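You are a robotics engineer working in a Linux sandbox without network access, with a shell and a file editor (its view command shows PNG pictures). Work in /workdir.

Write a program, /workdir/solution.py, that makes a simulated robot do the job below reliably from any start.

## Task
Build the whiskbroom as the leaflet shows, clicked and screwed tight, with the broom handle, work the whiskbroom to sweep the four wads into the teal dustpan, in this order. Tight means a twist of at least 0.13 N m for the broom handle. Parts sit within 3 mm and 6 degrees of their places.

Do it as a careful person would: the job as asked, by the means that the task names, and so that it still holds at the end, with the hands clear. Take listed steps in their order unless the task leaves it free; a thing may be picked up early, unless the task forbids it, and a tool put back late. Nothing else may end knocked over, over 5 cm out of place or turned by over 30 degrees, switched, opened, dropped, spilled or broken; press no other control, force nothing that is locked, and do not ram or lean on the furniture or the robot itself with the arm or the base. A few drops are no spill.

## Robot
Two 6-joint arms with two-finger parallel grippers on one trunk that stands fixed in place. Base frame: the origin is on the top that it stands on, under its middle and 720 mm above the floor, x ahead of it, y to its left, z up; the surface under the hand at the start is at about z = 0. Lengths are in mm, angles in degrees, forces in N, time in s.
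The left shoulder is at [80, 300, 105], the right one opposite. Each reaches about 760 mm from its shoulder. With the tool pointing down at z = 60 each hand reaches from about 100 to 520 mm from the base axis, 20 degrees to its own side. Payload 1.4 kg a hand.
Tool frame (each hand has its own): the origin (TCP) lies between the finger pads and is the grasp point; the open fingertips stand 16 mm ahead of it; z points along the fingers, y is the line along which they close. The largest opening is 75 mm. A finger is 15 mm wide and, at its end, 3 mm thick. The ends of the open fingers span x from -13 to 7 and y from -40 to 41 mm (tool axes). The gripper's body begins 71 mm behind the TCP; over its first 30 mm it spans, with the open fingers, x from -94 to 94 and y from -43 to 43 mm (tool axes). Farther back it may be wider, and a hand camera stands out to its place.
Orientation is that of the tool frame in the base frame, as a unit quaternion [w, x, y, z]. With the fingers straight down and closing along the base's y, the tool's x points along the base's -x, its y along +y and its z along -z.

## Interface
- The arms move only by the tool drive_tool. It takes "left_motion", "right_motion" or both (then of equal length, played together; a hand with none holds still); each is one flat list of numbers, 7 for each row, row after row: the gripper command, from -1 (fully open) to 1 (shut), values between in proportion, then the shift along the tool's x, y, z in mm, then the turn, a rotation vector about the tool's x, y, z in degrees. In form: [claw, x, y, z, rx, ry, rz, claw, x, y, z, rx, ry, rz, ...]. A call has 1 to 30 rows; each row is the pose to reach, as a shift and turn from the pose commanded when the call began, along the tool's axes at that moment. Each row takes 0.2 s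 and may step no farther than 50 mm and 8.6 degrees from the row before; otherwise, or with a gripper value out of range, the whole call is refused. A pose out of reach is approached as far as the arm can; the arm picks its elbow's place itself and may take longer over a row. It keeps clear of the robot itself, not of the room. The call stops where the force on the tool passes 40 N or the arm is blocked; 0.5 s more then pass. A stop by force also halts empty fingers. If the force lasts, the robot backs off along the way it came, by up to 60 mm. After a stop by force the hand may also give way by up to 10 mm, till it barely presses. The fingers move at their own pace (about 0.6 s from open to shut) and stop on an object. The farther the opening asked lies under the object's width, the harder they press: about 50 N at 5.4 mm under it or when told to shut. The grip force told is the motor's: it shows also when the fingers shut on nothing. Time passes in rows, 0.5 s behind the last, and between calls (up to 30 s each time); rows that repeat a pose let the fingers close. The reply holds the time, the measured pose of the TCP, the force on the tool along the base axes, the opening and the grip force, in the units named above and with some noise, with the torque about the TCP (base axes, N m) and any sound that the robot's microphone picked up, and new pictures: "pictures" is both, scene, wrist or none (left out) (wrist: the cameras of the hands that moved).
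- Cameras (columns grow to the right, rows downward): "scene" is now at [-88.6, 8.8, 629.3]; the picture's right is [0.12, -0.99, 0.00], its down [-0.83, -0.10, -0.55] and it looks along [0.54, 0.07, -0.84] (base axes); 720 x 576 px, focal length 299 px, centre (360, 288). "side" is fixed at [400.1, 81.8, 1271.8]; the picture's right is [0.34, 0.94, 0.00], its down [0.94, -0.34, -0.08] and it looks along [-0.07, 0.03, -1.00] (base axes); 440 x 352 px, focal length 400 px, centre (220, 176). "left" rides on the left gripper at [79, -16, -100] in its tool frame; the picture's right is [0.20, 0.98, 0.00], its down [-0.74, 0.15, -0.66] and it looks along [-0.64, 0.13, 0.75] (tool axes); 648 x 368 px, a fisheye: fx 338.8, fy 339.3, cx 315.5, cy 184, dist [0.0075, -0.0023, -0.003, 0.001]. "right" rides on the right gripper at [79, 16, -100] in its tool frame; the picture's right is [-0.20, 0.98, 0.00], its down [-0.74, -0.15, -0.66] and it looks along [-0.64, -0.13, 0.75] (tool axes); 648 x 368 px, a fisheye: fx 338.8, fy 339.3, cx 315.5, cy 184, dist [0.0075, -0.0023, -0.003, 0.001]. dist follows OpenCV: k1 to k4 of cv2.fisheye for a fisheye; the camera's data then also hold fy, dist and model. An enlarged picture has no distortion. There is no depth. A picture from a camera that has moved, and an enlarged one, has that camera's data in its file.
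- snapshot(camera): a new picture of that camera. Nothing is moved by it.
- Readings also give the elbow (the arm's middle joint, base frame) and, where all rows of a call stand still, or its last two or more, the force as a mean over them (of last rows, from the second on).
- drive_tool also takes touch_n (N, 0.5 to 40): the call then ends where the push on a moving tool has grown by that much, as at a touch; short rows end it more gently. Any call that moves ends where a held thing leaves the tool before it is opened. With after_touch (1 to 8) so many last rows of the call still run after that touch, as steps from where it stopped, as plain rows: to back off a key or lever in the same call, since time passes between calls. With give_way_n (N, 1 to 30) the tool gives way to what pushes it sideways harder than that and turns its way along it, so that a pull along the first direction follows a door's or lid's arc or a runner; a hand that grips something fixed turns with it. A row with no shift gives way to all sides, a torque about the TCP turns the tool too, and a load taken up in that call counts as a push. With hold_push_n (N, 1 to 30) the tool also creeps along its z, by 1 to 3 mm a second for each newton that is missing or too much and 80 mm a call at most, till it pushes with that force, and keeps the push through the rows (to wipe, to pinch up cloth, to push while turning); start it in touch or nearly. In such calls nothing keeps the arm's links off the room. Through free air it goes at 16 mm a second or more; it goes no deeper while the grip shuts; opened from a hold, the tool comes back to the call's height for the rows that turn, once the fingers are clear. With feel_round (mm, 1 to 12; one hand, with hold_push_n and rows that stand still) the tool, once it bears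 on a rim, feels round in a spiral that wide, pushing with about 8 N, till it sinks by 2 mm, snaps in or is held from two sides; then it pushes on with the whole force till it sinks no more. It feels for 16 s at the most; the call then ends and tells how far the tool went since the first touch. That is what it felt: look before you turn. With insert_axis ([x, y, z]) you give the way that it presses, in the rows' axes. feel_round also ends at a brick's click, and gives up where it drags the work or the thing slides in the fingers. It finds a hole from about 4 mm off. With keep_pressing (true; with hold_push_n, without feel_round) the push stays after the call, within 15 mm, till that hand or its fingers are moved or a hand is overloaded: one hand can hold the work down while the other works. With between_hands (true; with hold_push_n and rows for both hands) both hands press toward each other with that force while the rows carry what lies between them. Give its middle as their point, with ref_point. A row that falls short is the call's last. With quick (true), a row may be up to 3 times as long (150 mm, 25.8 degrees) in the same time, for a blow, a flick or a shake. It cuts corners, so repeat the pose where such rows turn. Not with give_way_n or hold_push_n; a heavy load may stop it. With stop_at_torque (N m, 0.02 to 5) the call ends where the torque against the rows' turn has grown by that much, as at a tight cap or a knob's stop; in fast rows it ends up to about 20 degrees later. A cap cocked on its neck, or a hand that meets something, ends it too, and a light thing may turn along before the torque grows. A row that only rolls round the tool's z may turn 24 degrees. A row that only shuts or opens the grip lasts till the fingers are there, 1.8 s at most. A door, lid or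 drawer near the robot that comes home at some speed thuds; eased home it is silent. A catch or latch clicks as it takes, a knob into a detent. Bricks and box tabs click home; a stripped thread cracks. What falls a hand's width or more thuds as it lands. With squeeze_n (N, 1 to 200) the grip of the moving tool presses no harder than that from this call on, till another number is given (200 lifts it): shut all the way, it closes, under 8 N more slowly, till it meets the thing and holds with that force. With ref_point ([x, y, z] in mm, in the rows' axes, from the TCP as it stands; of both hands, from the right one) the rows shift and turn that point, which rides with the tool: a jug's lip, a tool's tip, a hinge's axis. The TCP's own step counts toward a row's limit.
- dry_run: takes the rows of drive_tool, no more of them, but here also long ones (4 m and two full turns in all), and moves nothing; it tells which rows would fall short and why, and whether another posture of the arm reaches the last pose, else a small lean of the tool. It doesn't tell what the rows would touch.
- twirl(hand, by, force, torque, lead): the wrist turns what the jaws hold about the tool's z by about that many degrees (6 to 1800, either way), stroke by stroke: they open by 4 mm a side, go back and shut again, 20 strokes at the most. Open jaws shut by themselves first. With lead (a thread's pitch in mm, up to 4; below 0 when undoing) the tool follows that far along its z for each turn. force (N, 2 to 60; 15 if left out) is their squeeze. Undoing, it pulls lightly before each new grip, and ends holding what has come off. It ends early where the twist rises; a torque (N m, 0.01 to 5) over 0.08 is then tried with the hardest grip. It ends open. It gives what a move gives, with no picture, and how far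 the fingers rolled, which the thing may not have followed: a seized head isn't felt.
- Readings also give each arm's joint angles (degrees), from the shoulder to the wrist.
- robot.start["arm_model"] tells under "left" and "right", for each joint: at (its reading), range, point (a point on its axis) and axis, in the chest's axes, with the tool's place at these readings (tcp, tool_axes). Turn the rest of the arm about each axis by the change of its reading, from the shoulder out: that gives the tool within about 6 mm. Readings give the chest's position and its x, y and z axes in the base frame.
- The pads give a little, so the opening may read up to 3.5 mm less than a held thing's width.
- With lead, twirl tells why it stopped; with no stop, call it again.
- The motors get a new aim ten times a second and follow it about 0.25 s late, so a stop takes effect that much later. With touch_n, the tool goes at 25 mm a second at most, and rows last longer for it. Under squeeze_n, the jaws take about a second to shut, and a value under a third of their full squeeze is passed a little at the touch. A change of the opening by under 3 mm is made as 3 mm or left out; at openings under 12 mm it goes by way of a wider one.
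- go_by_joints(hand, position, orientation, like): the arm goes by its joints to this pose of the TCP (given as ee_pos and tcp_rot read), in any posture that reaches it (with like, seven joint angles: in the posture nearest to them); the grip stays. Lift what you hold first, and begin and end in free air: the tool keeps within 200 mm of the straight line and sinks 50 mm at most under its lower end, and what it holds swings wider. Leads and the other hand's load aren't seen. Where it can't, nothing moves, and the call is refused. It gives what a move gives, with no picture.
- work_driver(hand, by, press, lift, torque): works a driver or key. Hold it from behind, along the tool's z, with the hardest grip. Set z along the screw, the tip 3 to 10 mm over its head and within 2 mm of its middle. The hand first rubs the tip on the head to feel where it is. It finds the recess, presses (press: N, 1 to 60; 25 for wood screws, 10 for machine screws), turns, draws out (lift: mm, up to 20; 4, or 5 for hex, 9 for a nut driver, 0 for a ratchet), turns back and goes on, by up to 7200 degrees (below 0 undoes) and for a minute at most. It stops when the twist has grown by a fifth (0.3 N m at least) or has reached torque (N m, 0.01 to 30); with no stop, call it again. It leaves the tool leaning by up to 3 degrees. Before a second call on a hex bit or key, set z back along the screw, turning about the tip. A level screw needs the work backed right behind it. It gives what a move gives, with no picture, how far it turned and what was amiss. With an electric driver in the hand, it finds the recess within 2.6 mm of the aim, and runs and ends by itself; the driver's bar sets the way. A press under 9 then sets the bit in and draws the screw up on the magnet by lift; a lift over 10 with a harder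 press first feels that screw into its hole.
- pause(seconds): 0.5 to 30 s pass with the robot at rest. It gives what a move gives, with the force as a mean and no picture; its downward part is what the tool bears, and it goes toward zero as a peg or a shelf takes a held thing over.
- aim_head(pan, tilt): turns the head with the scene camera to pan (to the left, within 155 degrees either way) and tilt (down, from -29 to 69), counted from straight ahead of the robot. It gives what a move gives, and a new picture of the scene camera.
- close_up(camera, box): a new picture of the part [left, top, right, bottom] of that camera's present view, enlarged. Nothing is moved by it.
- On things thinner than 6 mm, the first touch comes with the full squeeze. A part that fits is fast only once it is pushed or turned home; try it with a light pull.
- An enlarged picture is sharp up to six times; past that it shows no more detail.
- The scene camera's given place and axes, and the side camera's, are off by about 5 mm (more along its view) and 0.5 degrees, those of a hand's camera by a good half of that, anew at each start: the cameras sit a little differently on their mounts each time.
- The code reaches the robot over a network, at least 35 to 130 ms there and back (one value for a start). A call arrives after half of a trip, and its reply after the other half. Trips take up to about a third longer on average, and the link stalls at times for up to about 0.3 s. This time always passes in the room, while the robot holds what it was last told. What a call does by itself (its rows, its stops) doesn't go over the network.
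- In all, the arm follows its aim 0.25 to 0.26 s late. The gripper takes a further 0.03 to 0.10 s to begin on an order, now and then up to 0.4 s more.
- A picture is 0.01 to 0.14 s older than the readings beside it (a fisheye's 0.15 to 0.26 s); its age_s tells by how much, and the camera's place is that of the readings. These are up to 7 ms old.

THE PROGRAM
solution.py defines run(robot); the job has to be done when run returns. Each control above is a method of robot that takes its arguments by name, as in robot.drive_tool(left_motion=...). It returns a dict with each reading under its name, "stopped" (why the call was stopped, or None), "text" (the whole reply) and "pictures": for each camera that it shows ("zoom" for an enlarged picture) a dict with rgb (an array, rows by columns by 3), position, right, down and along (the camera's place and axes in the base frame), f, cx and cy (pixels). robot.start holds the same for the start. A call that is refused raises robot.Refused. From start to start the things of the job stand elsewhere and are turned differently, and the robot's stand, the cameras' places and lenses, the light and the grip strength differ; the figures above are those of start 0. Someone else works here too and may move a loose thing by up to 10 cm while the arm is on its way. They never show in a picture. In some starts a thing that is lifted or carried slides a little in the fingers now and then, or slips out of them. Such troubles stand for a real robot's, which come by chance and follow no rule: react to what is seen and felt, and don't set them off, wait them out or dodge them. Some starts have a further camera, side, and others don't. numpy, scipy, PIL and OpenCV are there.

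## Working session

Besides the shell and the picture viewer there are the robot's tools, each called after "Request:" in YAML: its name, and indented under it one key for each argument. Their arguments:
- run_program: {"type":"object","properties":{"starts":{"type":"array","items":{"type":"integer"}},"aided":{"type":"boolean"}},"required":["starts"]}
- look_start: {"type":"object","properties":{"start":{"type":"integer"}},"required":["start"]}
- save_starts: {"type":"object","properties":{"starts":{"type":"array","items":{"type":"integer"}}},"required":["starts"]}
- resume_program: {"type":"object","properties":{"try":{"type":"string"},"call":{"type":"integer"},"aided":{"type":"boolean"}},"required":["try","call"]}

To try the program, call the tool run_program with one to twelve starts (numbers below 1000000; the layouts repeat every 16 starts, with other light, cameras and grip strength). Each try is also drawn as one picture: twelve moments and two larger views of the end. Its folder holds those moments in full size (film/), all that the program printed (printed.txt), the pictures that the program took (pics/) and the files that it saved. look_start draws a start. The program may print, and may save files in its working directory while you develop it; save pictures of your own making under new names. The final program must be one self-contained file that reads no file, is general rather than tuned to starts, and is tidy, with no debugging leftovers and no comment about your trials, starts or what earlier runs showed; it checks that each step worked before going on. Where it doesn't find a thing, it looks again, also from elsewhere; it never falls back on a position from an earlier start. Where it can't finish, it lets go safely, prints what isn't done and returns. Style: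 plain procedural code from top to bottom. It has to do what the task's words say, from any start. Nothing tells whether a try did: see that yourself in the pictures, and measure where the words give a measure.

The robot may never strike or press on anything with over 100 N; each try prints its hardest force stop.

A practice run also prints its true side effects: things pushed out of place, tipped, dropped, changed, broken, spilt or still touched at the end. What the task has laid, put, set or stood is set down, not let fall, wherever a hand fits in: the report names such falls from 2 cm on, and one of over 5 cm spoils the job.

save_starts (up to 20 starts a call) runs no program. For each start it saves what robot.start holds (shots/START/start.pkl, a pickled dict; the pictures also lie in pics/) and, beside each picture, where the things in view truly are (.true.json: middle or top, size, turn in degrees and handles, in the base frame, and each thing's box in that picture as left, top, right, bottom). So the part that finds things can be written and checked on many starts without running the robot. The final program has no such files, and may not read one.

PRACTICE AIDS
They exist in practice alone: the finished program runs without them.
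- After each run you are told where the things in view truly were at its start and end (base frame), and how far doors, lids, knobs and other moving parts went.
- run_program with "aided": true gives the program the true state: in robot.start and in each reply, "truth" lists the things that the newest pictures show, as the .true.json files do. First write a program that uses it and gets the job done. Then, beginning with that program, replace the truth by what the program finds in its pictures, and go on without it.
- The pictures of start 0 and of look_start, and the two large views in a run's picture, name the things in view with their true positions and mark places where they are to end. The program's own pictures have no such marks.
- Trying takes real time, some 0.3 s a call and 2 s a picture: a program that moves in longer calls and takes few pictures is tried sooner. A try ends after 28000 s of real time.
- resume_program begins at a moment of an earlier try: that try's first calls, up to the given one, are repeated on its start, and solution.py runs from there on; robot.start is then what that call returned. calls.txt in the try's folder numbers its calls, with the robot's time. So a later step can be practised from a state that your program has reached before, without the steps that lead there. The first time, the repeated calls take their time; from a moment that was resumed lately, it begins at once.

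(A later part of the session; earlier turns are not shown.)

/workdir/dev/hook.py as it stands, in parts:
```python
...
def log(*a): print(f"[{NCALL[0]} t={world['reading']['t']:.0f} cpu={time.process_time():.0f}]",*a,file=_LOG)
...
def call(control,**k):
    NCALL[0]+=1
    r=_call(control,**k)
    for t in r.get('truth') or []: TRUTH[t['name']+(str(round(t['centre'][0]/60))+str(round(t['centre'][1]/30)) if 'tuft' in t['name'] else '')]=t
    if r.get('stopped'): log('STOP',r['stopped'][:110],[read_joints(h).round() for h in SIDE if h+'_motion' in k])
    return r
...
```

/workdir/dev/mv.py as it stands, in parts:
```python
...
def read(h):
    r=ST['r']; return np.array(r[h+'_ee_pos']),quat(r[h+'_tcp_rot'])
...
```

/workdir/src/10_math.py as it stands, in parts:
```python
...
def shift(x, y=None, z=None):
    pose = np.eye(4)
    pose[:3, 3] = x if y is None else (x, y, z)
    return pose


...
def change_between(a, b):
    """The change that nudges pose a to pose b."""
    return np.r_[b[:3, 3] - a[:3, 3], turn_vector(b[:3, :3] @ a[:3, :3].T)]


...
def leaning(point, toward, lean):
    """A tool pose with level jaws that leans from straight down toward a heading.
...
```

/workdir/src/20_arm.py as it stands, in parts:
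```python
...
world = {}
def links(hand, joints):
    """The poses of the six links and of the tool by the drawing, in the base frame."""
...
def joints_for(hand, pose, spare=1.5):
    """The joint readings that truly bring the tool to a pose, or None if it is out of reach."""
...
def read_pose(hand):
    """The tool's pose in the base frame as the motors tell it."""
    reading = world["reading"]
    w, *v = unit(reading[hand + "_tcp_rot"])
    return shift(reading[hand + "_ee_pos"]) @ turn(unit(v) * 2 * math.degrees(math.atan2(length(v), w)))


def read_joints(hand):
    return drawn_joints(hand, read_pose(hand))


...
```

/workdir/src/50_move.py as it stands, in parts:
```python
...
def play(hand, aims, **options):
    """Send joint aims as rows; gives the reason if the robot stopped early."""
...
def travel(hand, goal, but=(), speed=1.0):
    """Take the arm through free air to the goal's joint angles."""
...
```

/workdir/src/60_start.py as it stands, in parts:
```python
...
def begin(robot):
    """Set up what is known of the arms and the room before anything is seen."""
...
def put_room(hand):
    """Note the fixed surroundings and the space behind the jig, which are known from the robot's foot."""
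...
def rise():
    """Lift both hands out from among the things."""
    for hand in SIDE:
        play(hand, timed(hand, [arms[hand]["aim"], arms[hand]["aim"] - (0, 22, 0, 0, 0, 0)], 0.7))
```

View /workdir/v/a.png

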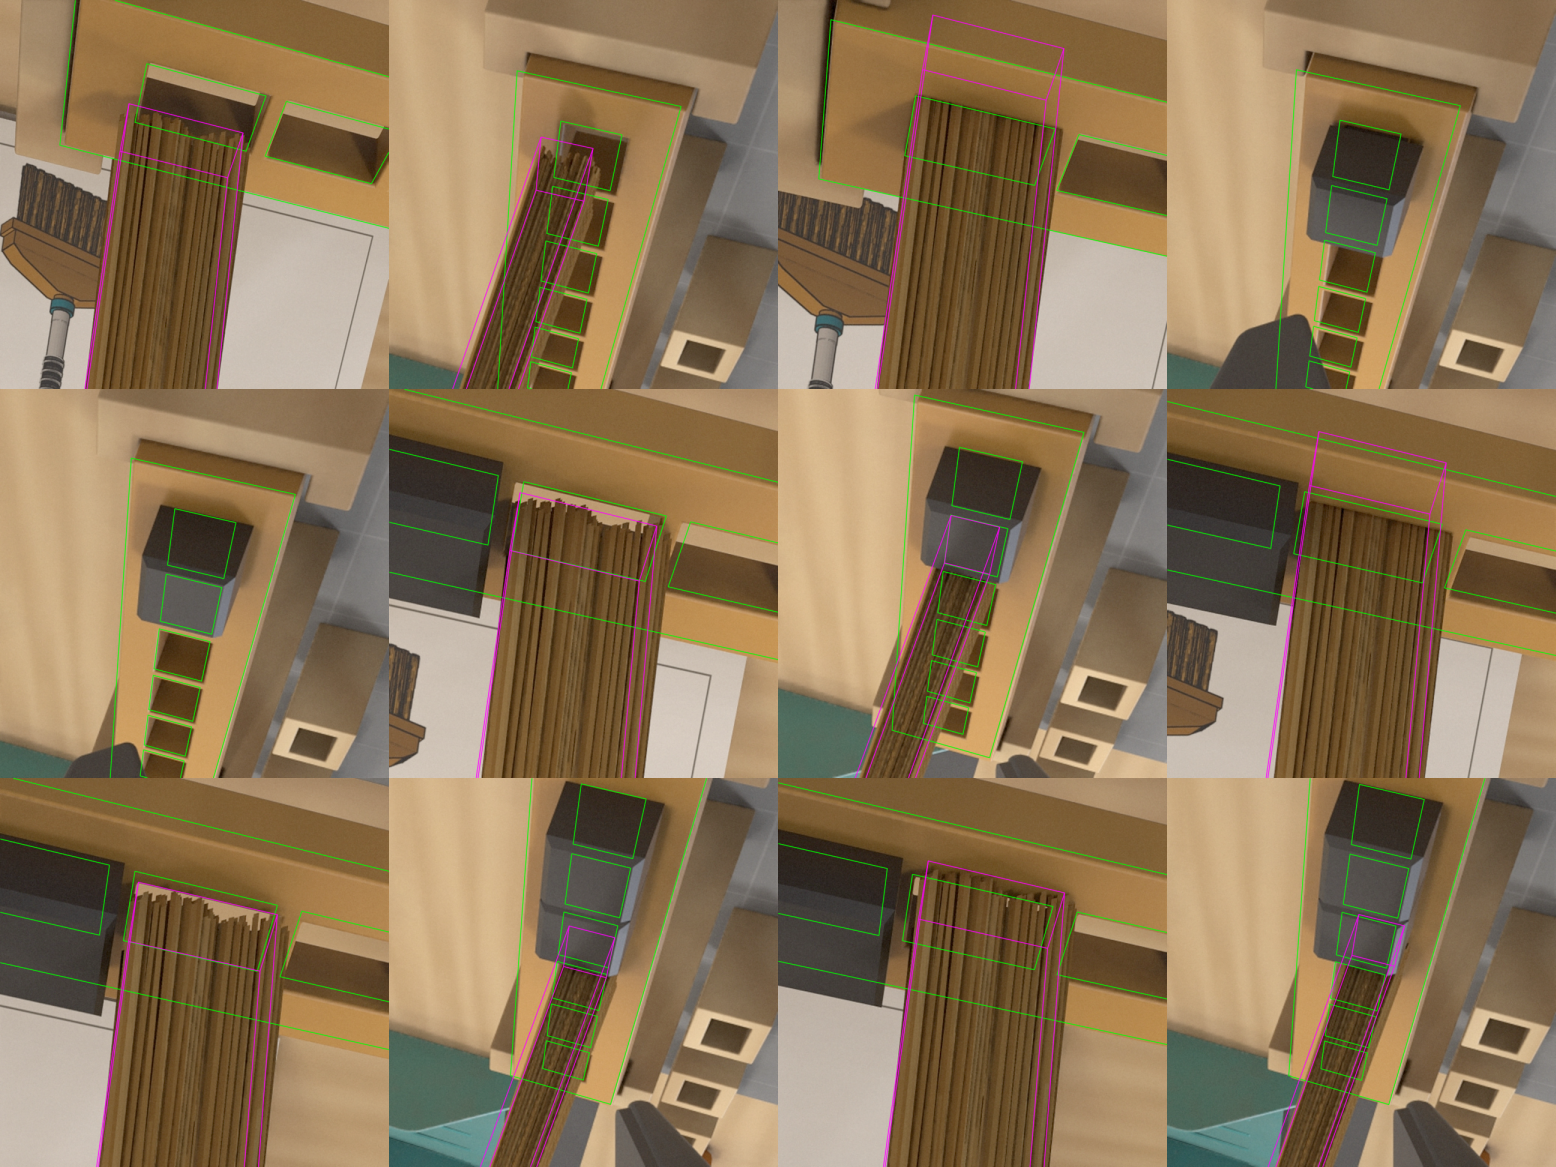

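```bash
cd /workdir; python3 - <<'E'
p='/workdir/dev/hook.py'; s=open(p).read()
s=s.replace("    if r.get('stopped')","    for key in r:\n        if key not in world['robot'].start and 'joints allow' not in key and 'mean force' not in key and key not in('truth',): log('KEY',key,str(r[key])[:300])\n    if r.get('stopped')")
open(p,'w').write(s)
E
cat > dev/e4.py <<'E'
def experiment(robot):
    begin(robot); world['margin']=25
    put_room('left'); rise(); h='left'; rng=np.random.default_rng(0)
    poses=[leaning((-10,-40,200),0,42),leaning((-60,160,170),10,25)]
    def err(q): return change_between(read_pose(h)@shift(50,0,70),links(h,q)[-1]@shift(50,0,70))
    A=np.array([1,-1,1,-2,2,2.])
    for pose in poses:
        q0=joints_for(h,pose); travel(h,q0)
        for name,amp,prof in (('step',1.2,(1,1,0,0,0)),('ramp3',1.2,(1,1,.67,.33,0,0,0)),('small',.7,(1,1,0,0,0)),('big',2,(.6,1,1,.67,.33,0,0,0)),('slow',1.2,(1,1,.83,.67,.5,.33,.17,0,0,0)),('ring',1,(1,1,-.6,-.6,.35,.35,-.15,0,0,0)),('buzz',1,(1,-1,.9,-.8,.7,-.6,.5,-.4,0,0)),('vert',0,(1,1,.5,0,0,0))):
            out=[];J=[]
            for it in range(7):
                q=q0+rng.normal(size=6)*.25
                d=A*amp if amp else joints_for(h,shift(0,0,12)@pose)-q0
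                play(h,[q+d*k for k in prof]); out.append(err(q)); J.append(q-read_joints(h))
            out=np.array(out); log(name,'mean',out.mean(0)[:3].round(1),'std',out.std(0,ddof=1)[:3].round(2),'lag',np.mean(J,0),np.std(J,0))
E
./mk e4
```

```text
(no output)
```

Request:
run_program:
  starts: [1,8]

```text
start 1: the program ran to its end; ended at 252 s after 116 calls; force stops 0; side effects: none; picture: runs/014_start1/film.png
truly, at the start (base frame, mm): bristle bar middle [392.0, 36.0, 95.0], turned -89.0 degrees; broom collar middle [246.0, -154.0, 15.0], turned -104.0 degrees; grip sleeve middle [458.0, -228.0, 24.0], turned -178.0 degrees; bristle tuft middle [348.0, 311.0, 58.0], turned -89.0 degrees; bristle tuft middle [349.0, 251.0, 58.0], turned -89.0 degrees; bristle tuft middle [350.0, 191.0, 58.0], turned -89.0 degrees; bristle tuft middle [238.0, 309.0, 58.0], turned -89.0 degrees; bristle tuft middle [239.0, 249.0, 58.0], turned -89.0 degrees; bristle tuft middle [240.0, 189.0, 58.0], turned -89.0 degrees; broom shoulder middle [381.0, -177.0, 47.0], turned -89.0 degrees; broom handle middle [300.0, -155.0, 67.0], turned -89.0 degrees; hanging cap middle [253.0, -307.0, 13.0], turned -16.0 degrees; teal dustpan middle [514.0, 498.0, 32.0], turned -180.0 degrees; orange tissue wad middle [340.0, 446.0, 13.0], turned 157.0 degrees; red tissue wad middle [263.0, 437.0, 13.0], turned 15.0 degrees; small yellow t-shirt middle [606.0, 229.0, 32.0], its own corners (two of the hem, then the upper outer ends) [[527.0, 225.0, 1.0], [599.0, 233.0, 1.0], [655.0, 131.0, 1.0], [551.0, 306.0, 1.0]], the middle of its top edge [690.0, 206.0, 5.0], 21% lying open
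truly, at the end (base frame, mm): bristle bar middle [392.0, 36.0, 95.0], turned -89.0 degrees; broom collar middle [246.0, -154.0, 15.0], turned -104.0 degrees; grip sleeve middle [458.0, -228.0, 24.0], turned -178.0 degrees; bristle tuft middle [348.0, 311.0, 58.0], turned -89.0 degrees; bristle tuft middle [349.0, 251.0, 58.0], turned -89.0 degrees; bristle tuft middle [350.0, 191.0, 58.0], turned -89.0 degrees; bristle tuft middle [238.0, 309.0, 58.0], turned -89.0 degrees; bristle tuft middle [239.0, 249.0, 58.0], turned -89.0 degrees; bristle tuft middle [240.0, 189.0, 58.0], turned -89.0 degrees; broom shoulder middle [381.0, -177.0, 47.0], turned -89.0 degrees; broom handle middle [300.0, -155.0, 67.0], turned -89.0 degrees; hanging cap middle [253.0, -307.0, 13.0], turned -16.0 degrees; teal dustpan middle [514.0, 498.0, 32.0], turned -180.0 degrees; grey project board middle [302.0, 35.0, 49.0], turned -89.0 degrees; small yellow t-shirt middle [606.0, 229.0, 32.0], its own corners (two of the hem, then the upper outer ends) [[527.0, 225.0, 1.0], [599.0, 233.0, 1.0], [655.0, 131.0, 1.0], [551.0, 306.0, 1.0]], the middle of its top edge [690.0, 206.0, 5.0], 21% lying open; orange tissue wad middle [340.0, 446.0, 13.0], turned 157.0 degrees

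start 8: the program ran to its end; ended at 243 s after 116 calls; force stops 0; side effects: none; picture: runs/014_start8/film.png
truly, at the start (base frame, mm): bristle bar middle [465.0, 40.0, 95.0], turned -90.0 degrees; broom collar middle [399.0, -291.0, 6.0], turned 135.0 degrees; grip sleeve middle [278.0, -143.0, 33.0], turned 5.0 degrees; bristle tuft middle [423.0, 318.0, 58.0], turned -90.0 degrees; bristle tuft middle [425.0, 255.0, 58.0], turned -90.0 degrees; bristle tuft middle [425.0, 195.0, 58.0], turned -90.0 degrees; bristle tuft middle [315.0, 315.0, 58.0], turned -90.0 degrees; bristle tuft middle [315.0, 256.0, 58.0], turned -90.0 degrees; bristle tuft middle [315.0, 196.0, 58.0], turned -90.0 degrees; broom shoulder middle [478.0, -187.0, 23.0], turned -93.0 degrees; broom handle middle [370.0, -149.0, 67.0], turned -90.0 degrees; hanging cap middle [342.0, -198.0, 22.0], turned 12.0 degrees; teal dustpan middle [571.0, 513.0, 32.0], turned 163.0 degrees; orange tissue wad middle [374.0, 447.0, 13.0], turned 157.0 degrees; red tissue wad middle [306.0, 460.0, 13.0], turned -6.0 degrees; purple tissue wad middle [376.0, 509.0, 14.0], turned 10.0 degrees
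truly, at the end (base frame, mm): bristle bar middle [465.0, 40.0, 95.0], turned -90.0 degrees; broom collar middle [399.0, -291.0, 6.0], turned 135.0 degrees; grip sleeve middle [278.0, -143.0, 33.0], turned 5.0 degrees; bristle tuft middle [427.0, 315.0, 58.0], turned -90.0 degrees; bristle tuft middle [425.0, 255.0, 58.0], turned -90.0 degrees; bristle tuft middle [425.0, 195.0, 58.0], turned -90.0 degrees; bristle tuft middle [315.0, 315.0, 58.0], turned -90.0 degrees; bristle tuft middle [315.0, 256.0, 58.0], turned -90.0 degrees; bristle tuft middle [315.0, 196.0, 58.0], turned -90.0 degrees; broom shoulder middle [478.0, -187.0, 23.0], turned -93.0 degrees; broom handle middle [370.0, -149.0, 67.0], turned -90.0 degrees; hanging cap middle [342.0, -198.0, 22.0], turned 12.0 degrees; teal dustpan middle [571.0, 513.0, 32.0], turned 163.0 degrees; grey project board middle [375.0, 41.0, 49.0], turned -90.0 degrees; orange tissue wad middle [374.0, 447.0, 13.0], turned 157.0 degrees; red tissue wad middle [306.0, 460.0, 13.0], turned -6.0 degrees
```

```bash
cd /workdir; cat runs/014_start*/log.txt | cut -d']' -f2- | cut -c1-220 
```

```text
 step mean [-2.5  1.3 -3. ] std [0.41 0.27 0.28] lag [-0.07  0.03  0.32  0.19 -0.53 -0.54] [0.11 0.1  0.2  0.19 0.2  0.18]
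 ramp3 mean [-2.7  1.3 -3.3] std [0.48 0.54 0.48] lag [-0.1   0.18  0.09  0.36 -0.66 -0.64] [0.02 0.19 0.31 0.27 0.09 0.09]
 small mean [-1.9  0.5 -2.1] std [0.63 1.09 0.96] lag [ 0.    0.13  0.05  0.21 -0.39 -0.45] [0.05 0.13 0.31 0.23 0.07 0.12]
 big mean [-2.8  1.2 -2.9] std [0.41 0.41 0.34] lag [ 0.01  0.11  0.17  0.35 -0.42 -0.43] [0.07 0.17 0.33 0.31 0.1  0.14]
 slow mean [-3.3  1.6 -3.1] std [0.32 0.6  0.51] lag [-0.02  0.01  0.32  0.34 -0.54 -0.53] [0.06 0.08 0.17 0.13 0.12 0.14]
 ring mean [0.5 0.8 0.2] std [0.88 1.   1.74] lag [ 0.06 -0.3   0.53 -0.4   0.31 -0.1 ] [0.05 0.16 0.23 0.21 0.06 0.06]
 buzz mean [ 0.1 -0.1  0.5] std [0.62 0.75 1.08] lag [ 0.05 -0.17  0.2  -0.18  0.09 -0.02] [0.04 0.14 0.24 0.12 0.08 0.1 ]
 vert mean [ 1.5 -2.   3. ] std [0.31 0.35 0.45] lag [ 0.   -0.53  0.41 -0.84 -0.08 -0.14] [0.07 0.16 0.31 0.25 0.13 0.13]
 step mean [-3.   0.2 -0.7] std [0.31 0.29 0.13] lag [ 0.03  0.06  0.    0.43 -0.37 -0.54] [0.09 0.1  0.12 0.09 0.17 0.13]
 ramp3 mean [-3.   0.3 -0.6] std [0.43 0.34 0.39] lag [-0.02 -0.04  0.1   0.36 -0.38 -0.47] [0.06 0.12 0.17 0.17 0.13 0.1 ]
 small mean [-2.7 -0.1  0.1] std [0.61 0.41 0.14] lag [ 0.08  0.06 -0.15  0.51 -0.31 -0.38] [0.12 0.1  0.12 0.09 0.11 0.1 ]
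 big mean [-3.1  0.3 -0.2] std [0.38 0.21 0.45] lag [ 0.03 -0.02 -0.01  0.46 -0.37 -0.55] [0.09 0.1  0.16 0.12 0.1  0.11]
 slow mean [-3.4  0.5 -0.4] std [0.39 0.51 0.22] lag [ 0.01  0.02 -0.03  0.53 -0.37 -0.52] [0.1  0.12 0.11 0.13 0.16 0.14]
 ring mean [ 0.3 -0.   0.1] std [0.49 0.46 0.36] lag [ 0.08 -0.16  0.18 -0.18  0.14  0.05] [0.11 0.15 0.2  0.16 0.09 0.07]
 buzz mean [-0.7  0.2 -0.1] std [0.32 0.27 0.45] lag [ 0.13 -0.16  0.18 -0.02  0.15  0.05] [0.07 0.04 0.11 0.05 0.07 0.09]
 vert mean [ 2.4 -0.1  0.3] std [0.56 0.96 0.32] lag [ 0.03 -0.35  0.38 -0.72  0.24 -0.05] [0.08 0.1  0.1  0.09 0.16 0.16]
 step mean [-2.7  1.3 -3. ] std [1.   0.67 0.43] lag [-0.05  0.14  0.11  0.38 -0.53 -0.54] [0.09 0.12 0.24 0.22 0.11 0.23]
 ramp3 mean [-2.7  1.3 -2.6] std [0.77 0.55 0.65] lag [-0.05  0.17  0.    0.45 -0.53 -0.57] [0.06 0.23 0.38 0.27 0.14 0.14]
 small mean [-2.3  1.7 -2.3] std [0.42 0.87 0.98] lag [-0.05  0.4  -0.44  0.82 -0.37 -0.4 ] [0.07 0.16 0.34 0.19 0.11 0.14]
 big mean [-3.3  1.5 -3. ] std [0.66 0.95 0.62] lag [ 0.02  0.07  0.22  0.41 -0.46 -0.48] [0.08 0.28 0.55 0.39 0.09 0.11]
 slow mean [-2.9  1.7 -2.8] std [0.52 0.61 0.38] lag [ 0.01  0.04  0.24  0.35 -0.41 -0.58] [0.05 0.17 0.3  0.18 0.08 0.14]
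 ring mean [-0.1  0.4 -0. ] std [0.78 1.32 2.05] lag [ 0.01 -0.08  0.13 -0.03  0.08  0.01] [0.06 0.14 0.24 0.25 0.11 0.11]
 buzz mean [-0.3  0.6 -0. ] std [1.19 1.07 1.71] lag [ 0.03 -0.14  0.22 -0.08  0.06 -0.11] [0.07 0.12 0.29 0.25 0.08 0.15]
 vert mean [ 0.4 -1.6  2. ] std [0.5  0.65 0.54] lag [ 0.07 -0.56  0.63 -0.81 -0.1  -0.26] [0.07 0.27 0.49 0.37 0.12 0.1 ]
 step mean [-2.8  0.8 -0.4] std [0.5  0.44 0.59] lag [-0.08  0.21 -0.23  0.59 -0.43 -0.69] [0.1  0.07 0.09 0.15 0.1  0.13]
 ramp3 mean [-2.6  0.4 -0.5] std [0.38 0.75 0.5 ] lag [-0.12  0.06 -0.02  0.37 -0.51 -0.61] [0.06 0.11 0.21 0.21 0.1  0.21]
 small mean [-2.6  0.6 -0.7] std [0.22 0.34 0.56] lag [-0.12  0.14 -0.09  0.43 -0.47 -0.64] [0.11 0.08 0.17 0.15 0.13 0.16]
 big mean [-3.1  0.3 -0.2] std [0.56 0.53 0.24] lag [ 0.03 -0.02 -0.01  0.48 -0.32 -0.42] [0.15 0.21 0.25 0.24 0.19 0.16]
 slow mean [-2.6  0.8  0. ] std [0.4  0.42 0.31] lag [-0.05  0.13 -0.23  0.57 -0.36 -0.69] [0.07 0.08 0.13 0.1  0.11 0.1 ]
 ring mean [-0.9  0.6  0.1] std [0.31 0.45 0.39] lag [ 0.05 -0.08  0.04  0.16  0.11  0.02] [0.09 0.11 0.16 0.1  0.07 0.09]
 buzz mean [-0.3  0.3  0.4] std [0.65 0.42 0.52] lag [ 0.02 -0.11  0.02  0.05  0.06 -0.05] [0.08 0.14 0.17 0.13 0.06 0.08]
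 vert mean [ 1.3 -0.2  0.5] std [0.5  0.87 0.67] lag [-0.01 -0.21  0.17 -0.36  0.06 -0.03] [0.06 0.15 0.14 0.16 0.17 0.16]
```

```bash
cd /workdir && ls && wc -l src/*.py dev/*.py
```

```text
dev
mk
pics
runs
shots
solution.py
src
start0
v
  121 src/10_math.py
  168 src/20_arm.py
  105 src/30_shapes.py
  217 src/40_see.py
  285 src/50_move.py
   64 src/60_start.py
   42 dev/base.py
   46 dev/design.py
   37 dev/draw.py
    7 dev/e1.py
   15 dev/e2.py
   36 dev/e3.py
   15 dev/e4.py
   40 dev/e5.py
   31 dev/exp1.py
   22 dev/fake.py
  117 dev/fit.py
   25 dev/hook.py
   47 dev/kin.py
    5 dev/lib.py
   33 dev/mv.py
   15 dev/ov.py
   12 dev/ov2.py
   12 dev/ready.py
    8 dev/t1.py
   22 dev/t10.py
   11 dev/t11.py
   18 dev/t12.py
   25 dev/t13.py
    7 dev/t14.py
    5 dev/t15.py
   10 dev/t16.py
   10 dev/t17.py
    9 dev/t2.py
   10 dev/t3.py
   14 dev/t4.py
   31 dev/t5.py
   26 dev/t6.py
   24 dev/t7.py
   16 dev/t8.py
   19 dev/t9.py
   19 dev/viz.py
 1801 total
```

```bash
cd /workdir && cat src/00*.py src/10_math.py src/20_arm.py src/30_shapes.py
```

```text
"""Build the whiskbroom in its jig and sweep the wads into the dustpan.

Lengths are in mm and angles in degrees. A pose is a 4 x 4 matrix. All places are
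kept in the kit's frame: its origin is on the table under the middle of the jig,
x points away from the robot, y along the bristle bar to the left, and z up.
Each arm learns where it truly is in that frame from its own camera's pictures.
"""
import math

import cv2
import numpy as np
from scipy.optimize import least_squares, minimize
from scipy.spatial import ConvexHull
from scipy.spatial.distance import cdist


class Trouble(Exception):
    """A step could not be done; the message says which."""


# ---------------------------------------------------------------- poses

UP = np.array([0.0, 0.0, 1.0])


def unit(v):
    v = np.asarray(v, float)
    return v / np.maximum(np.linalg.norm(v, axis=-1, keepdims=True), 1e-12)


def length(v):
    return float(np.linalg.norm(v))


def wrap(angle, period=360.0):
    return (angle + period / 2) % period - period / 2


def heading(v):
    return math.degrees(math.atan2(v[1], v[0]))


def angle_between(a, b):
    return math.degrees(math.acos(np.clip(unit(a) @ unit(b), -1, 1)))


def shift(x, y=None, z=None):
    pose = np.eye(4)
    pose[:3, 3] = x if y is None else (x, y, z)
    return pose


def turn(vector):
    pose = np.eye(4)
    pose[:3, :3] = cv2.Rodrigues(np.radians(np.asarray(vector, float)))[0]
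    return pose


def turn_x(angle):
    return turn([angle, 0, 0])


def turn_y(angle):
    return turn([0, angle, 0])


def turn_z(angle):
    return turn([0, 0, angle])


def turn_vector(pose):
    """The rotation vector of a pose."""
    r = pose[:3, :3]
    v = np.array([r[2, 1] - r[1, 2], r[0, 2] - r[2, 0], r[1, 0] - r[0, 1]]) / 2
    sine, cosine = length(v), (np.trace(r) - 1) / 2
    if cosine < -0.99:
        return np.degrees(cv2.Rodrigues(np.ascontiguousarray(r))[0].ravel())
    return unit(v) * math.degrees(math.atan2(sine, cosine))


def inverse(pose):
    back = np.eye(4)
    back[:3, :3] = pose[:3, :3].T
    back[:3, 3] = -pose[:3, :3].T @ pose[:3, 3]
    return back


def carry(pose, points):
    return np.asarray(points, float) @ pose[:3, :3].T + pose[:3, 3]


def nudged(pose, change):
    """The pose shifted and turned about its own origin, along the outer axes."""
    new = pose.copy()
    new[:3, :3] = turn(change[3:6])[:3, :3] @ pose[:3, :3]
    new[:3, 3] += change[:3]
    return new


def change_between(a, b):
    """The change that nudges pose a to pose b."""
    return np.r_[b[:3, 3] - a[:3, 3], turn_vector(b[:3, :3] @ a[:3, :3].T)]


def frame(origin, z, x):
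    """The pose with this origin and z axis whose x axis is nearest to x."""
    pose = shift(origin)
    pose[:3, 2] = unit(z)
    pose[:3, 1] = unit(np.cross(z, x))
    pose[:3, 0] = np.cross(pose[:3, 1], pose[:3, 2])
    return pose


def leaning(point, toward, lean):
    """A tool pose with level jaws that leans from straight down toward a heading.

    With a lean above zero the camera is on the lower side.
    """
    return shift(point) @ turn_z(toward) @ turn_y(180 - lean)


# ---------------------------------------------------------------- arm model

SIDE = {"left": 1, "right": -1}
OTHER = {"left": "right", "right": "left"}
JOINT_RANGE = np.array([[-148, 173], [-88, 118], [2, 175], [-88, 88], [2, 178], [-118, 118.0]])
WRIST_TO_TOOL = np.array([44, 0, 166.2])
LINK_MASS = (0, 1.47, 0.98, 0.47, 0.4, 0.7)
JOINT_LEVER = np.array([8, 8, 7, 5, 4, 2.5])
FRICTION_LAG = np.array([0.2, 0.3, 0.35, 0.55, 0.55, 0.65])
PARKED = np.array([-10, 0, 75, 60, 90, 0.0])

# An arm's calibration: base pose, joint offsets, camera mount, sag per N m, play.
BASE, OFFSET, MOUNT, SAG, PLAY = (slice(6 * i, 6 * i + 6) for i in range(5))
CALIBRATION_GUESS = np.r_[[0] * 18, 0, 0.04, 0.03, 0.27, 0.65, 0, -0.1, -0.05, -0.02, -0.03, -0.03, -0.1]
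CALIBRATION_DOUBT = np.r_[45, 40, 6, 0.7, 1, 5, 0.01, 0.7, 1, 4, 3, 4, 4, 2.5, 4, 0.25, 0.25, 0.25,
                          0.001, 0.02, 0.04, 0.1, 0.2, 0.001, [0.04] * 6]

arms = {}
world = {}


def links(hand, joints):
    """The poses of the six links and of the tool by the drawing, in the base frame."""
    s = SIDE[hand]
    steps = (shift(60, 300 * s, 104.9) @ turn_z(-s * joints[0]),
             shift(20, 0, 0) @ turn_y(joints[1]),
             shift(0, 0, 264) @ turn_y(joints[2]),
             shift(-60, 0, 245) @ turn_y(joints[3]),
             shift(0, 0, 74) @ turn_x(-s * (joints[4] - 90)),
             turn_z(-s * joints[5]),
             shift(WRIST_TO_TOOL))
    poses = [steps[0]]
    for step in steps[1:]:
        poses.append(poses[-1] @ step)
    return poses


def drawn_joints(hand, pose):
    """The joint angles for a tool pose in the base frame, or None if it is too far."""
    s = SIDE[hand]
    wrist = carry(pose, -WRIST_TO_TOOL) - [60, 300 * s, 104.9]
    swing = heading(wrist)
    m = turn_z(-swing)[:3, :3] @ pose[:3, :3]
    pitch = math.atan2(m[0, 2], m[2, 2]) % (2 * math.pi)
    out = math.hypot(wrist[0], wrist[1]) - 20 - 74 * math.sin(pitch)
    high = wrist[2] - 74 * math.cos(pitch)
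    forearm = math.hypot(60, 245)
    cosine = (out ** 2 + high ** 2 - 264 ** 2 - forearm ** 2) / (2 * 264 * forearm)
    if abs(cosine) > 1:
        return None
    bend = math.acos(cosine)
    shoulder = math.atan2(out, high) - math.atan2(forearm * math.sin(bend), 264 + forearm * cosine)
    elbow = bend + math.atan2(60, 245)
    sideways = math.asin(np.clip(m[1, 2], -1, 1))
    return np.degrees([-s * math.radians(swing), shoulder, elbow, pitch - shoulder - elbow,
                       math.pi / 2 + s * sideways, -s * math.atan2(m[1, 0], m[1, 1])])


def joint_axes(hand, poses):
    s = SIDE[hand]
    return np.array([-s * poses[0][:3, 2], poses[1][:3, 1], poses[2][:3, 1], poses[3][:3, 1],
                     -s * poses[4][:3, 0], -s * poses[5][:3, 2]])


def weight_torques(hand, joints):
    """The torque of the arm's own weight on each joint, in N m."""
    poses = links(hand, joints)
    at = np.array([pose[:3, 3] for pose in poses[:6]])
    centres = np.array([at[0], (at[1] + at[2]) / 2, (at[2] + at[3]) / 2, 0.3 * at[3] + 0.7 * at[4],
                        carry(poses[5], [0, 0, 10]), carry(poses[5], [5, 0, 90])])
    levers = np.array([LINK_MASS[i:] @ (centres[i:] - at[i]) for i in range(6)])
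    return (joint_axes(hand, poses) * np.cross(levers, -9.81 * UP)).sum(1) / 1000


def base_pose(calibration):
    return nudged(np.eye(4), calibration[BASE])


def true_links(hand, joints):
    """Where the links and the tool truly are when the joints read like this."""
    c = arms[hand]["calibration"]
    base = base_pose(c)
    return [base @ pose for pose in links(hand, joints + c[OFFSET] + c[SAG] * weight_torques(hand, joints))]


def tool_at(hand, joints):
    return true_links(hand, joints)[-1]


def joints_for(hand, pose, spare=1.5):
    """The joint readings that truly bring the tool to a pose, or None if it is out of reach."""
    c = arms[hand]["calibration"]
    joints = drawn_joints(hand, inverse(base_pose(c)) @ pose)
    if joints is None:
        return None
    joints = joints - c[OFFSET]
    if joint_room(joints) < spare - 1:
        return None
    joints = joints - c[SAG] * weight_torques(hand, joints)
    return joints if joint_room(joints) >= spare else None


def joint_room(joints):
    """How far the nearest joint is from its end stop; a stretched elbow counts as one."""
    return min((joints - JOINT_RANGE[:, 0]).min(), (JOINT_RANGE[:, 1] - joints).min(), joints[2] - 24)


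def read_pose(hand):
    """The tool's pose in the base frame as the motors tell it."""
    reading = world["reading"]
    w, *v = unit(reading[hand + "_tcp_rot"])
    return shift(reading[hand + "_ee_pos"]) @ turn(unit(v) * 2 * math.degrees(math.atan2(length(v), w)))


def read_joints(hand):
    return drawn_joints(hand, read_pose(hand))


def arm_state(hand):
    """The joint readings, the weight on each joint and the side from which each is pulled."""
    joints = read_joints(hand)
    return joints, weight_torques(hand, joints), np.tanh((arms[hand]["aim"] - joints) / 0.2)


def tool_in_state(hand, state, c):
    joints, torques, pull = state
    return base_pose(c) @ links(hand, joints + c[OFFSET] + c[SAG] * torques + c[PLAY] * pull)[-1]


def camera_mount(hand, c):
    return nudged(arms[hand]["mount"], c[MOUNT])


def tool_now(hand):
    return tool_in_state(hand, arm_state(hand), arms[hand]["calibration"])


def opening(hand):
    return world["reading"][hand + "_width"]


def recalibrate(hand):
    """Fit the arm's calibration to all camera poses that were measured on the kit."""
    arm = arms[hand]

    def misfit(c):
        mount = camera_mount(hand, c)
        rows = [(c - CALIBRATION_GUESS) / CALIBRATION_DOUBT]
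        for state, camera, weight in arm["fixes"]:
            row = weight @ change_between(camera, tool_in_state(hand, state, c) @ mount)
            rows.append(row / (1 + row @ row / 20) ** 0.25)
        if "mount seen" in arm:
            rows.append(arm["mount seen"][1] @ change_between(arm["mount seen"][0], mount))
        return np.concatenate(rows)

    fit = least_squares(misfit, arm["calibration"], x_scale=np.minimum(CALIBRATION_DOUBT, 3), max_nfev=8)
    arm["calibration"], arm["doubt"] = fit.x, np.linalg.inv(fit.jac.T @ fit.jac)


def expected_camera(hand, state):
    """Where the calibration puts the hand's camera, and the covariance of that pose."""
    c = arms[hand]["calibration"]
    cameras = [tool_in_state(hand, state, c + d) @ camera_mount(hand, c + d)
               for d in np.vstack([np.zeros(len(c)), 0.001 * np.eye(len(c))])]
    slopes = np.array([change_between(cameras[0], camera) for camera in cameras[1:]]).T / 0.001
    return cameras[0], slopes @ arms[hand]["doubt"] @ slopes.T


# ---------------------------------------------------------------- shapes
# A solid is a convex body: its corners, its planes and its edges with the two faces at each.


def solid(corners):
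    corners = np.asarray(corners, float)
    hull = ConvexHull(corners)
    edges, faces = [], []
    for i, triangle in enumerate(hull.simplices):
        for k, j in enumerate(hull.neighbors[i]):
            if j > i and hull.equations[i, :3] @ hull.equations[j, :3] < 0.9999:
                edges.append(corners[np.delete(triangle, k)])
                faces.append(hull.equations[[i, j], :3])
    return {"corners": corners[hull.vertices], "planes": np.unique(hull.equations.round(5), axis=0),
            "edges": np.array(edges), "faces": np.array(faces)}


def block(xs, ys, zs):
    return solid([(x, y, z) for x in xs for y in ys for z in zs])


def box(half_x, half_y, z0, z1, x=0.0, y=0.0):
    return block((x - half_x, x + half_x), (y - half_y, y + half_y), (z0, z1))


def circle(radius, z, sides=24):
    a = np.arange(sides) * 2 * np.pi / sides
    return np.c_[radius * np.cos(a), radius * np.sin(a), np.full(sides, z)]


def drum(*rings, sides=24):
    """A round solid through rings given as (radius, z)."""
    return solid(np.vstack([circle(radius, z, sides) for radius, z in rings]))


def outline(points):
    """The edges of a closed polygon."""
    points = np.asarray(points, float)
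    return np.stack([points, np.roll(points, -1, 0)], 1)


def rectangle(half_x, half_y, z, x=0.0, y=0.0):
    return outline([(x + a * half_x, y + b * half_y, z) for a, b in ((-1, -1), (1, -1), (1, 1), (-1, 1))])


def placed_planes(shape, pose):
    """The planes of each solid of a shape that stands at a pose."""
    out = []
    for body in shape:
        normals = body["planes"][:, :3] @ pose[:3, :3].T
        out.append(np.c_[normals, body["planes"][:, 3] - normals @ pose[:3, 3]])
    return out


def ray_span(planes, origin, rays):
    """How far along each ray it enters and leaves a solid."""
    slope = rays @ planes[:, :3].T
    slope[np.abs(slope) < 1e-9] = 1e-9
    t = -(planes[:, :3] @ origin + planes[:, 3]) / slope
    return np.where(slope < 0, t, -1e9).max(1), np.where(slope > 0, t, 1e9).min(1)


def hidden(solids, eye, points, depth=0.7):
    """Which points lie behind one of the solids as seen from the eye."""
    far = np.linalg.norm(points - eye, axis=1)
    rays = (points - eye) / far[:, None]
    out = np.zeros(len(points), bool)
    for planes in solids:
        enter, leave = ray_span(planes, eye, rays)
        out |= np.minimum(leave, far) - np.maximum(enter, 0) > depth
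    return out


def finger_shape(width, side, pad=0.0):
    """One finger in the tool's frame: a plate that is given by x, thickness and z of its corners."""
    pieces = (((6.5, 3, 15.5), (-6.5, 3, 15.5), (-55, 18, -38), (-55, 25, -69), (9.5, 25, -69), (8, 14, -30)),
              ((-55, 18, -38), (-94, 24, -51), (-94, 25, -69), (-55, 25, -69)))
    return [solid([(x + math.copysign(pad, x), side * (width / 2 + y), z + pad)
                   for x, thick, z in piece for y in (-pad, thick + pad)]) for piece in pieces]


def gripper_shape(width, pad=1.5):
    return [block((-96, 9), (-46, 46), (-200, -60))] + finger_shape(width, 1, pad) + finger_shape(width, -1, pad)


# The kit.
MAT_TOP = 9.3
BAR_TOP = 101.0
HOLDER_TOP = 41.3
SLOTS = [25.5 * (i - 2.5) for i in range(6)]
HOLDERS = [(x, y) for x in (-150, -40) for y in (155, 215, 275)]
MAT = box(119.8, 299.6, 0, MAT_TOP, x=-90.1)
POSTS = [box(24, 9, MAT_TOP, 97, y=y) for y in (-89, 89)]
HOLDER_BLOCKS = [box(12, 16.8, MAT_TOP, HOLDER_TOP, x, y) for x, y in HOLDERS]
BAR = [box(15, 88, 89, BAR_TOP)]
BAR_LINES = np.vstack([rectangle(15, 88, BAR_TOP)] + [rectangle(5.9, 10.85, BAR_TOP, y=y) for y in SLOTS])
GRID_LINES = np.array([[(-30.4 + 50 * i, -295, MAT_TOP), (-30.4 + 50 * i, 295, MAT_TOP)] for i in range(-3, 2)]
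                      + [[(-205, 29.6 + 50 * i, MAT_TOP), (25, 29.6 + 50 * i, MAT_TOP)] for i in range(-6, 6)])
MAT_LINES = rectangle(119.8, 299.6, MAT_TOP, x=-90.1)

# The parts, each with its origin in the middle of its underside as it stands in the broom.
TUFT = [box(5, 10.5, 0, 70.7), box(5.8, 10.7, 70.7, 84.3),
        solid(np.vstack([box(9, 12.2, 84.3, 95.5)["corners"], box(7.5, 10.7, 96, 97)["corners"]]))]

cat: 'src/00*.py': No such file or directory
```

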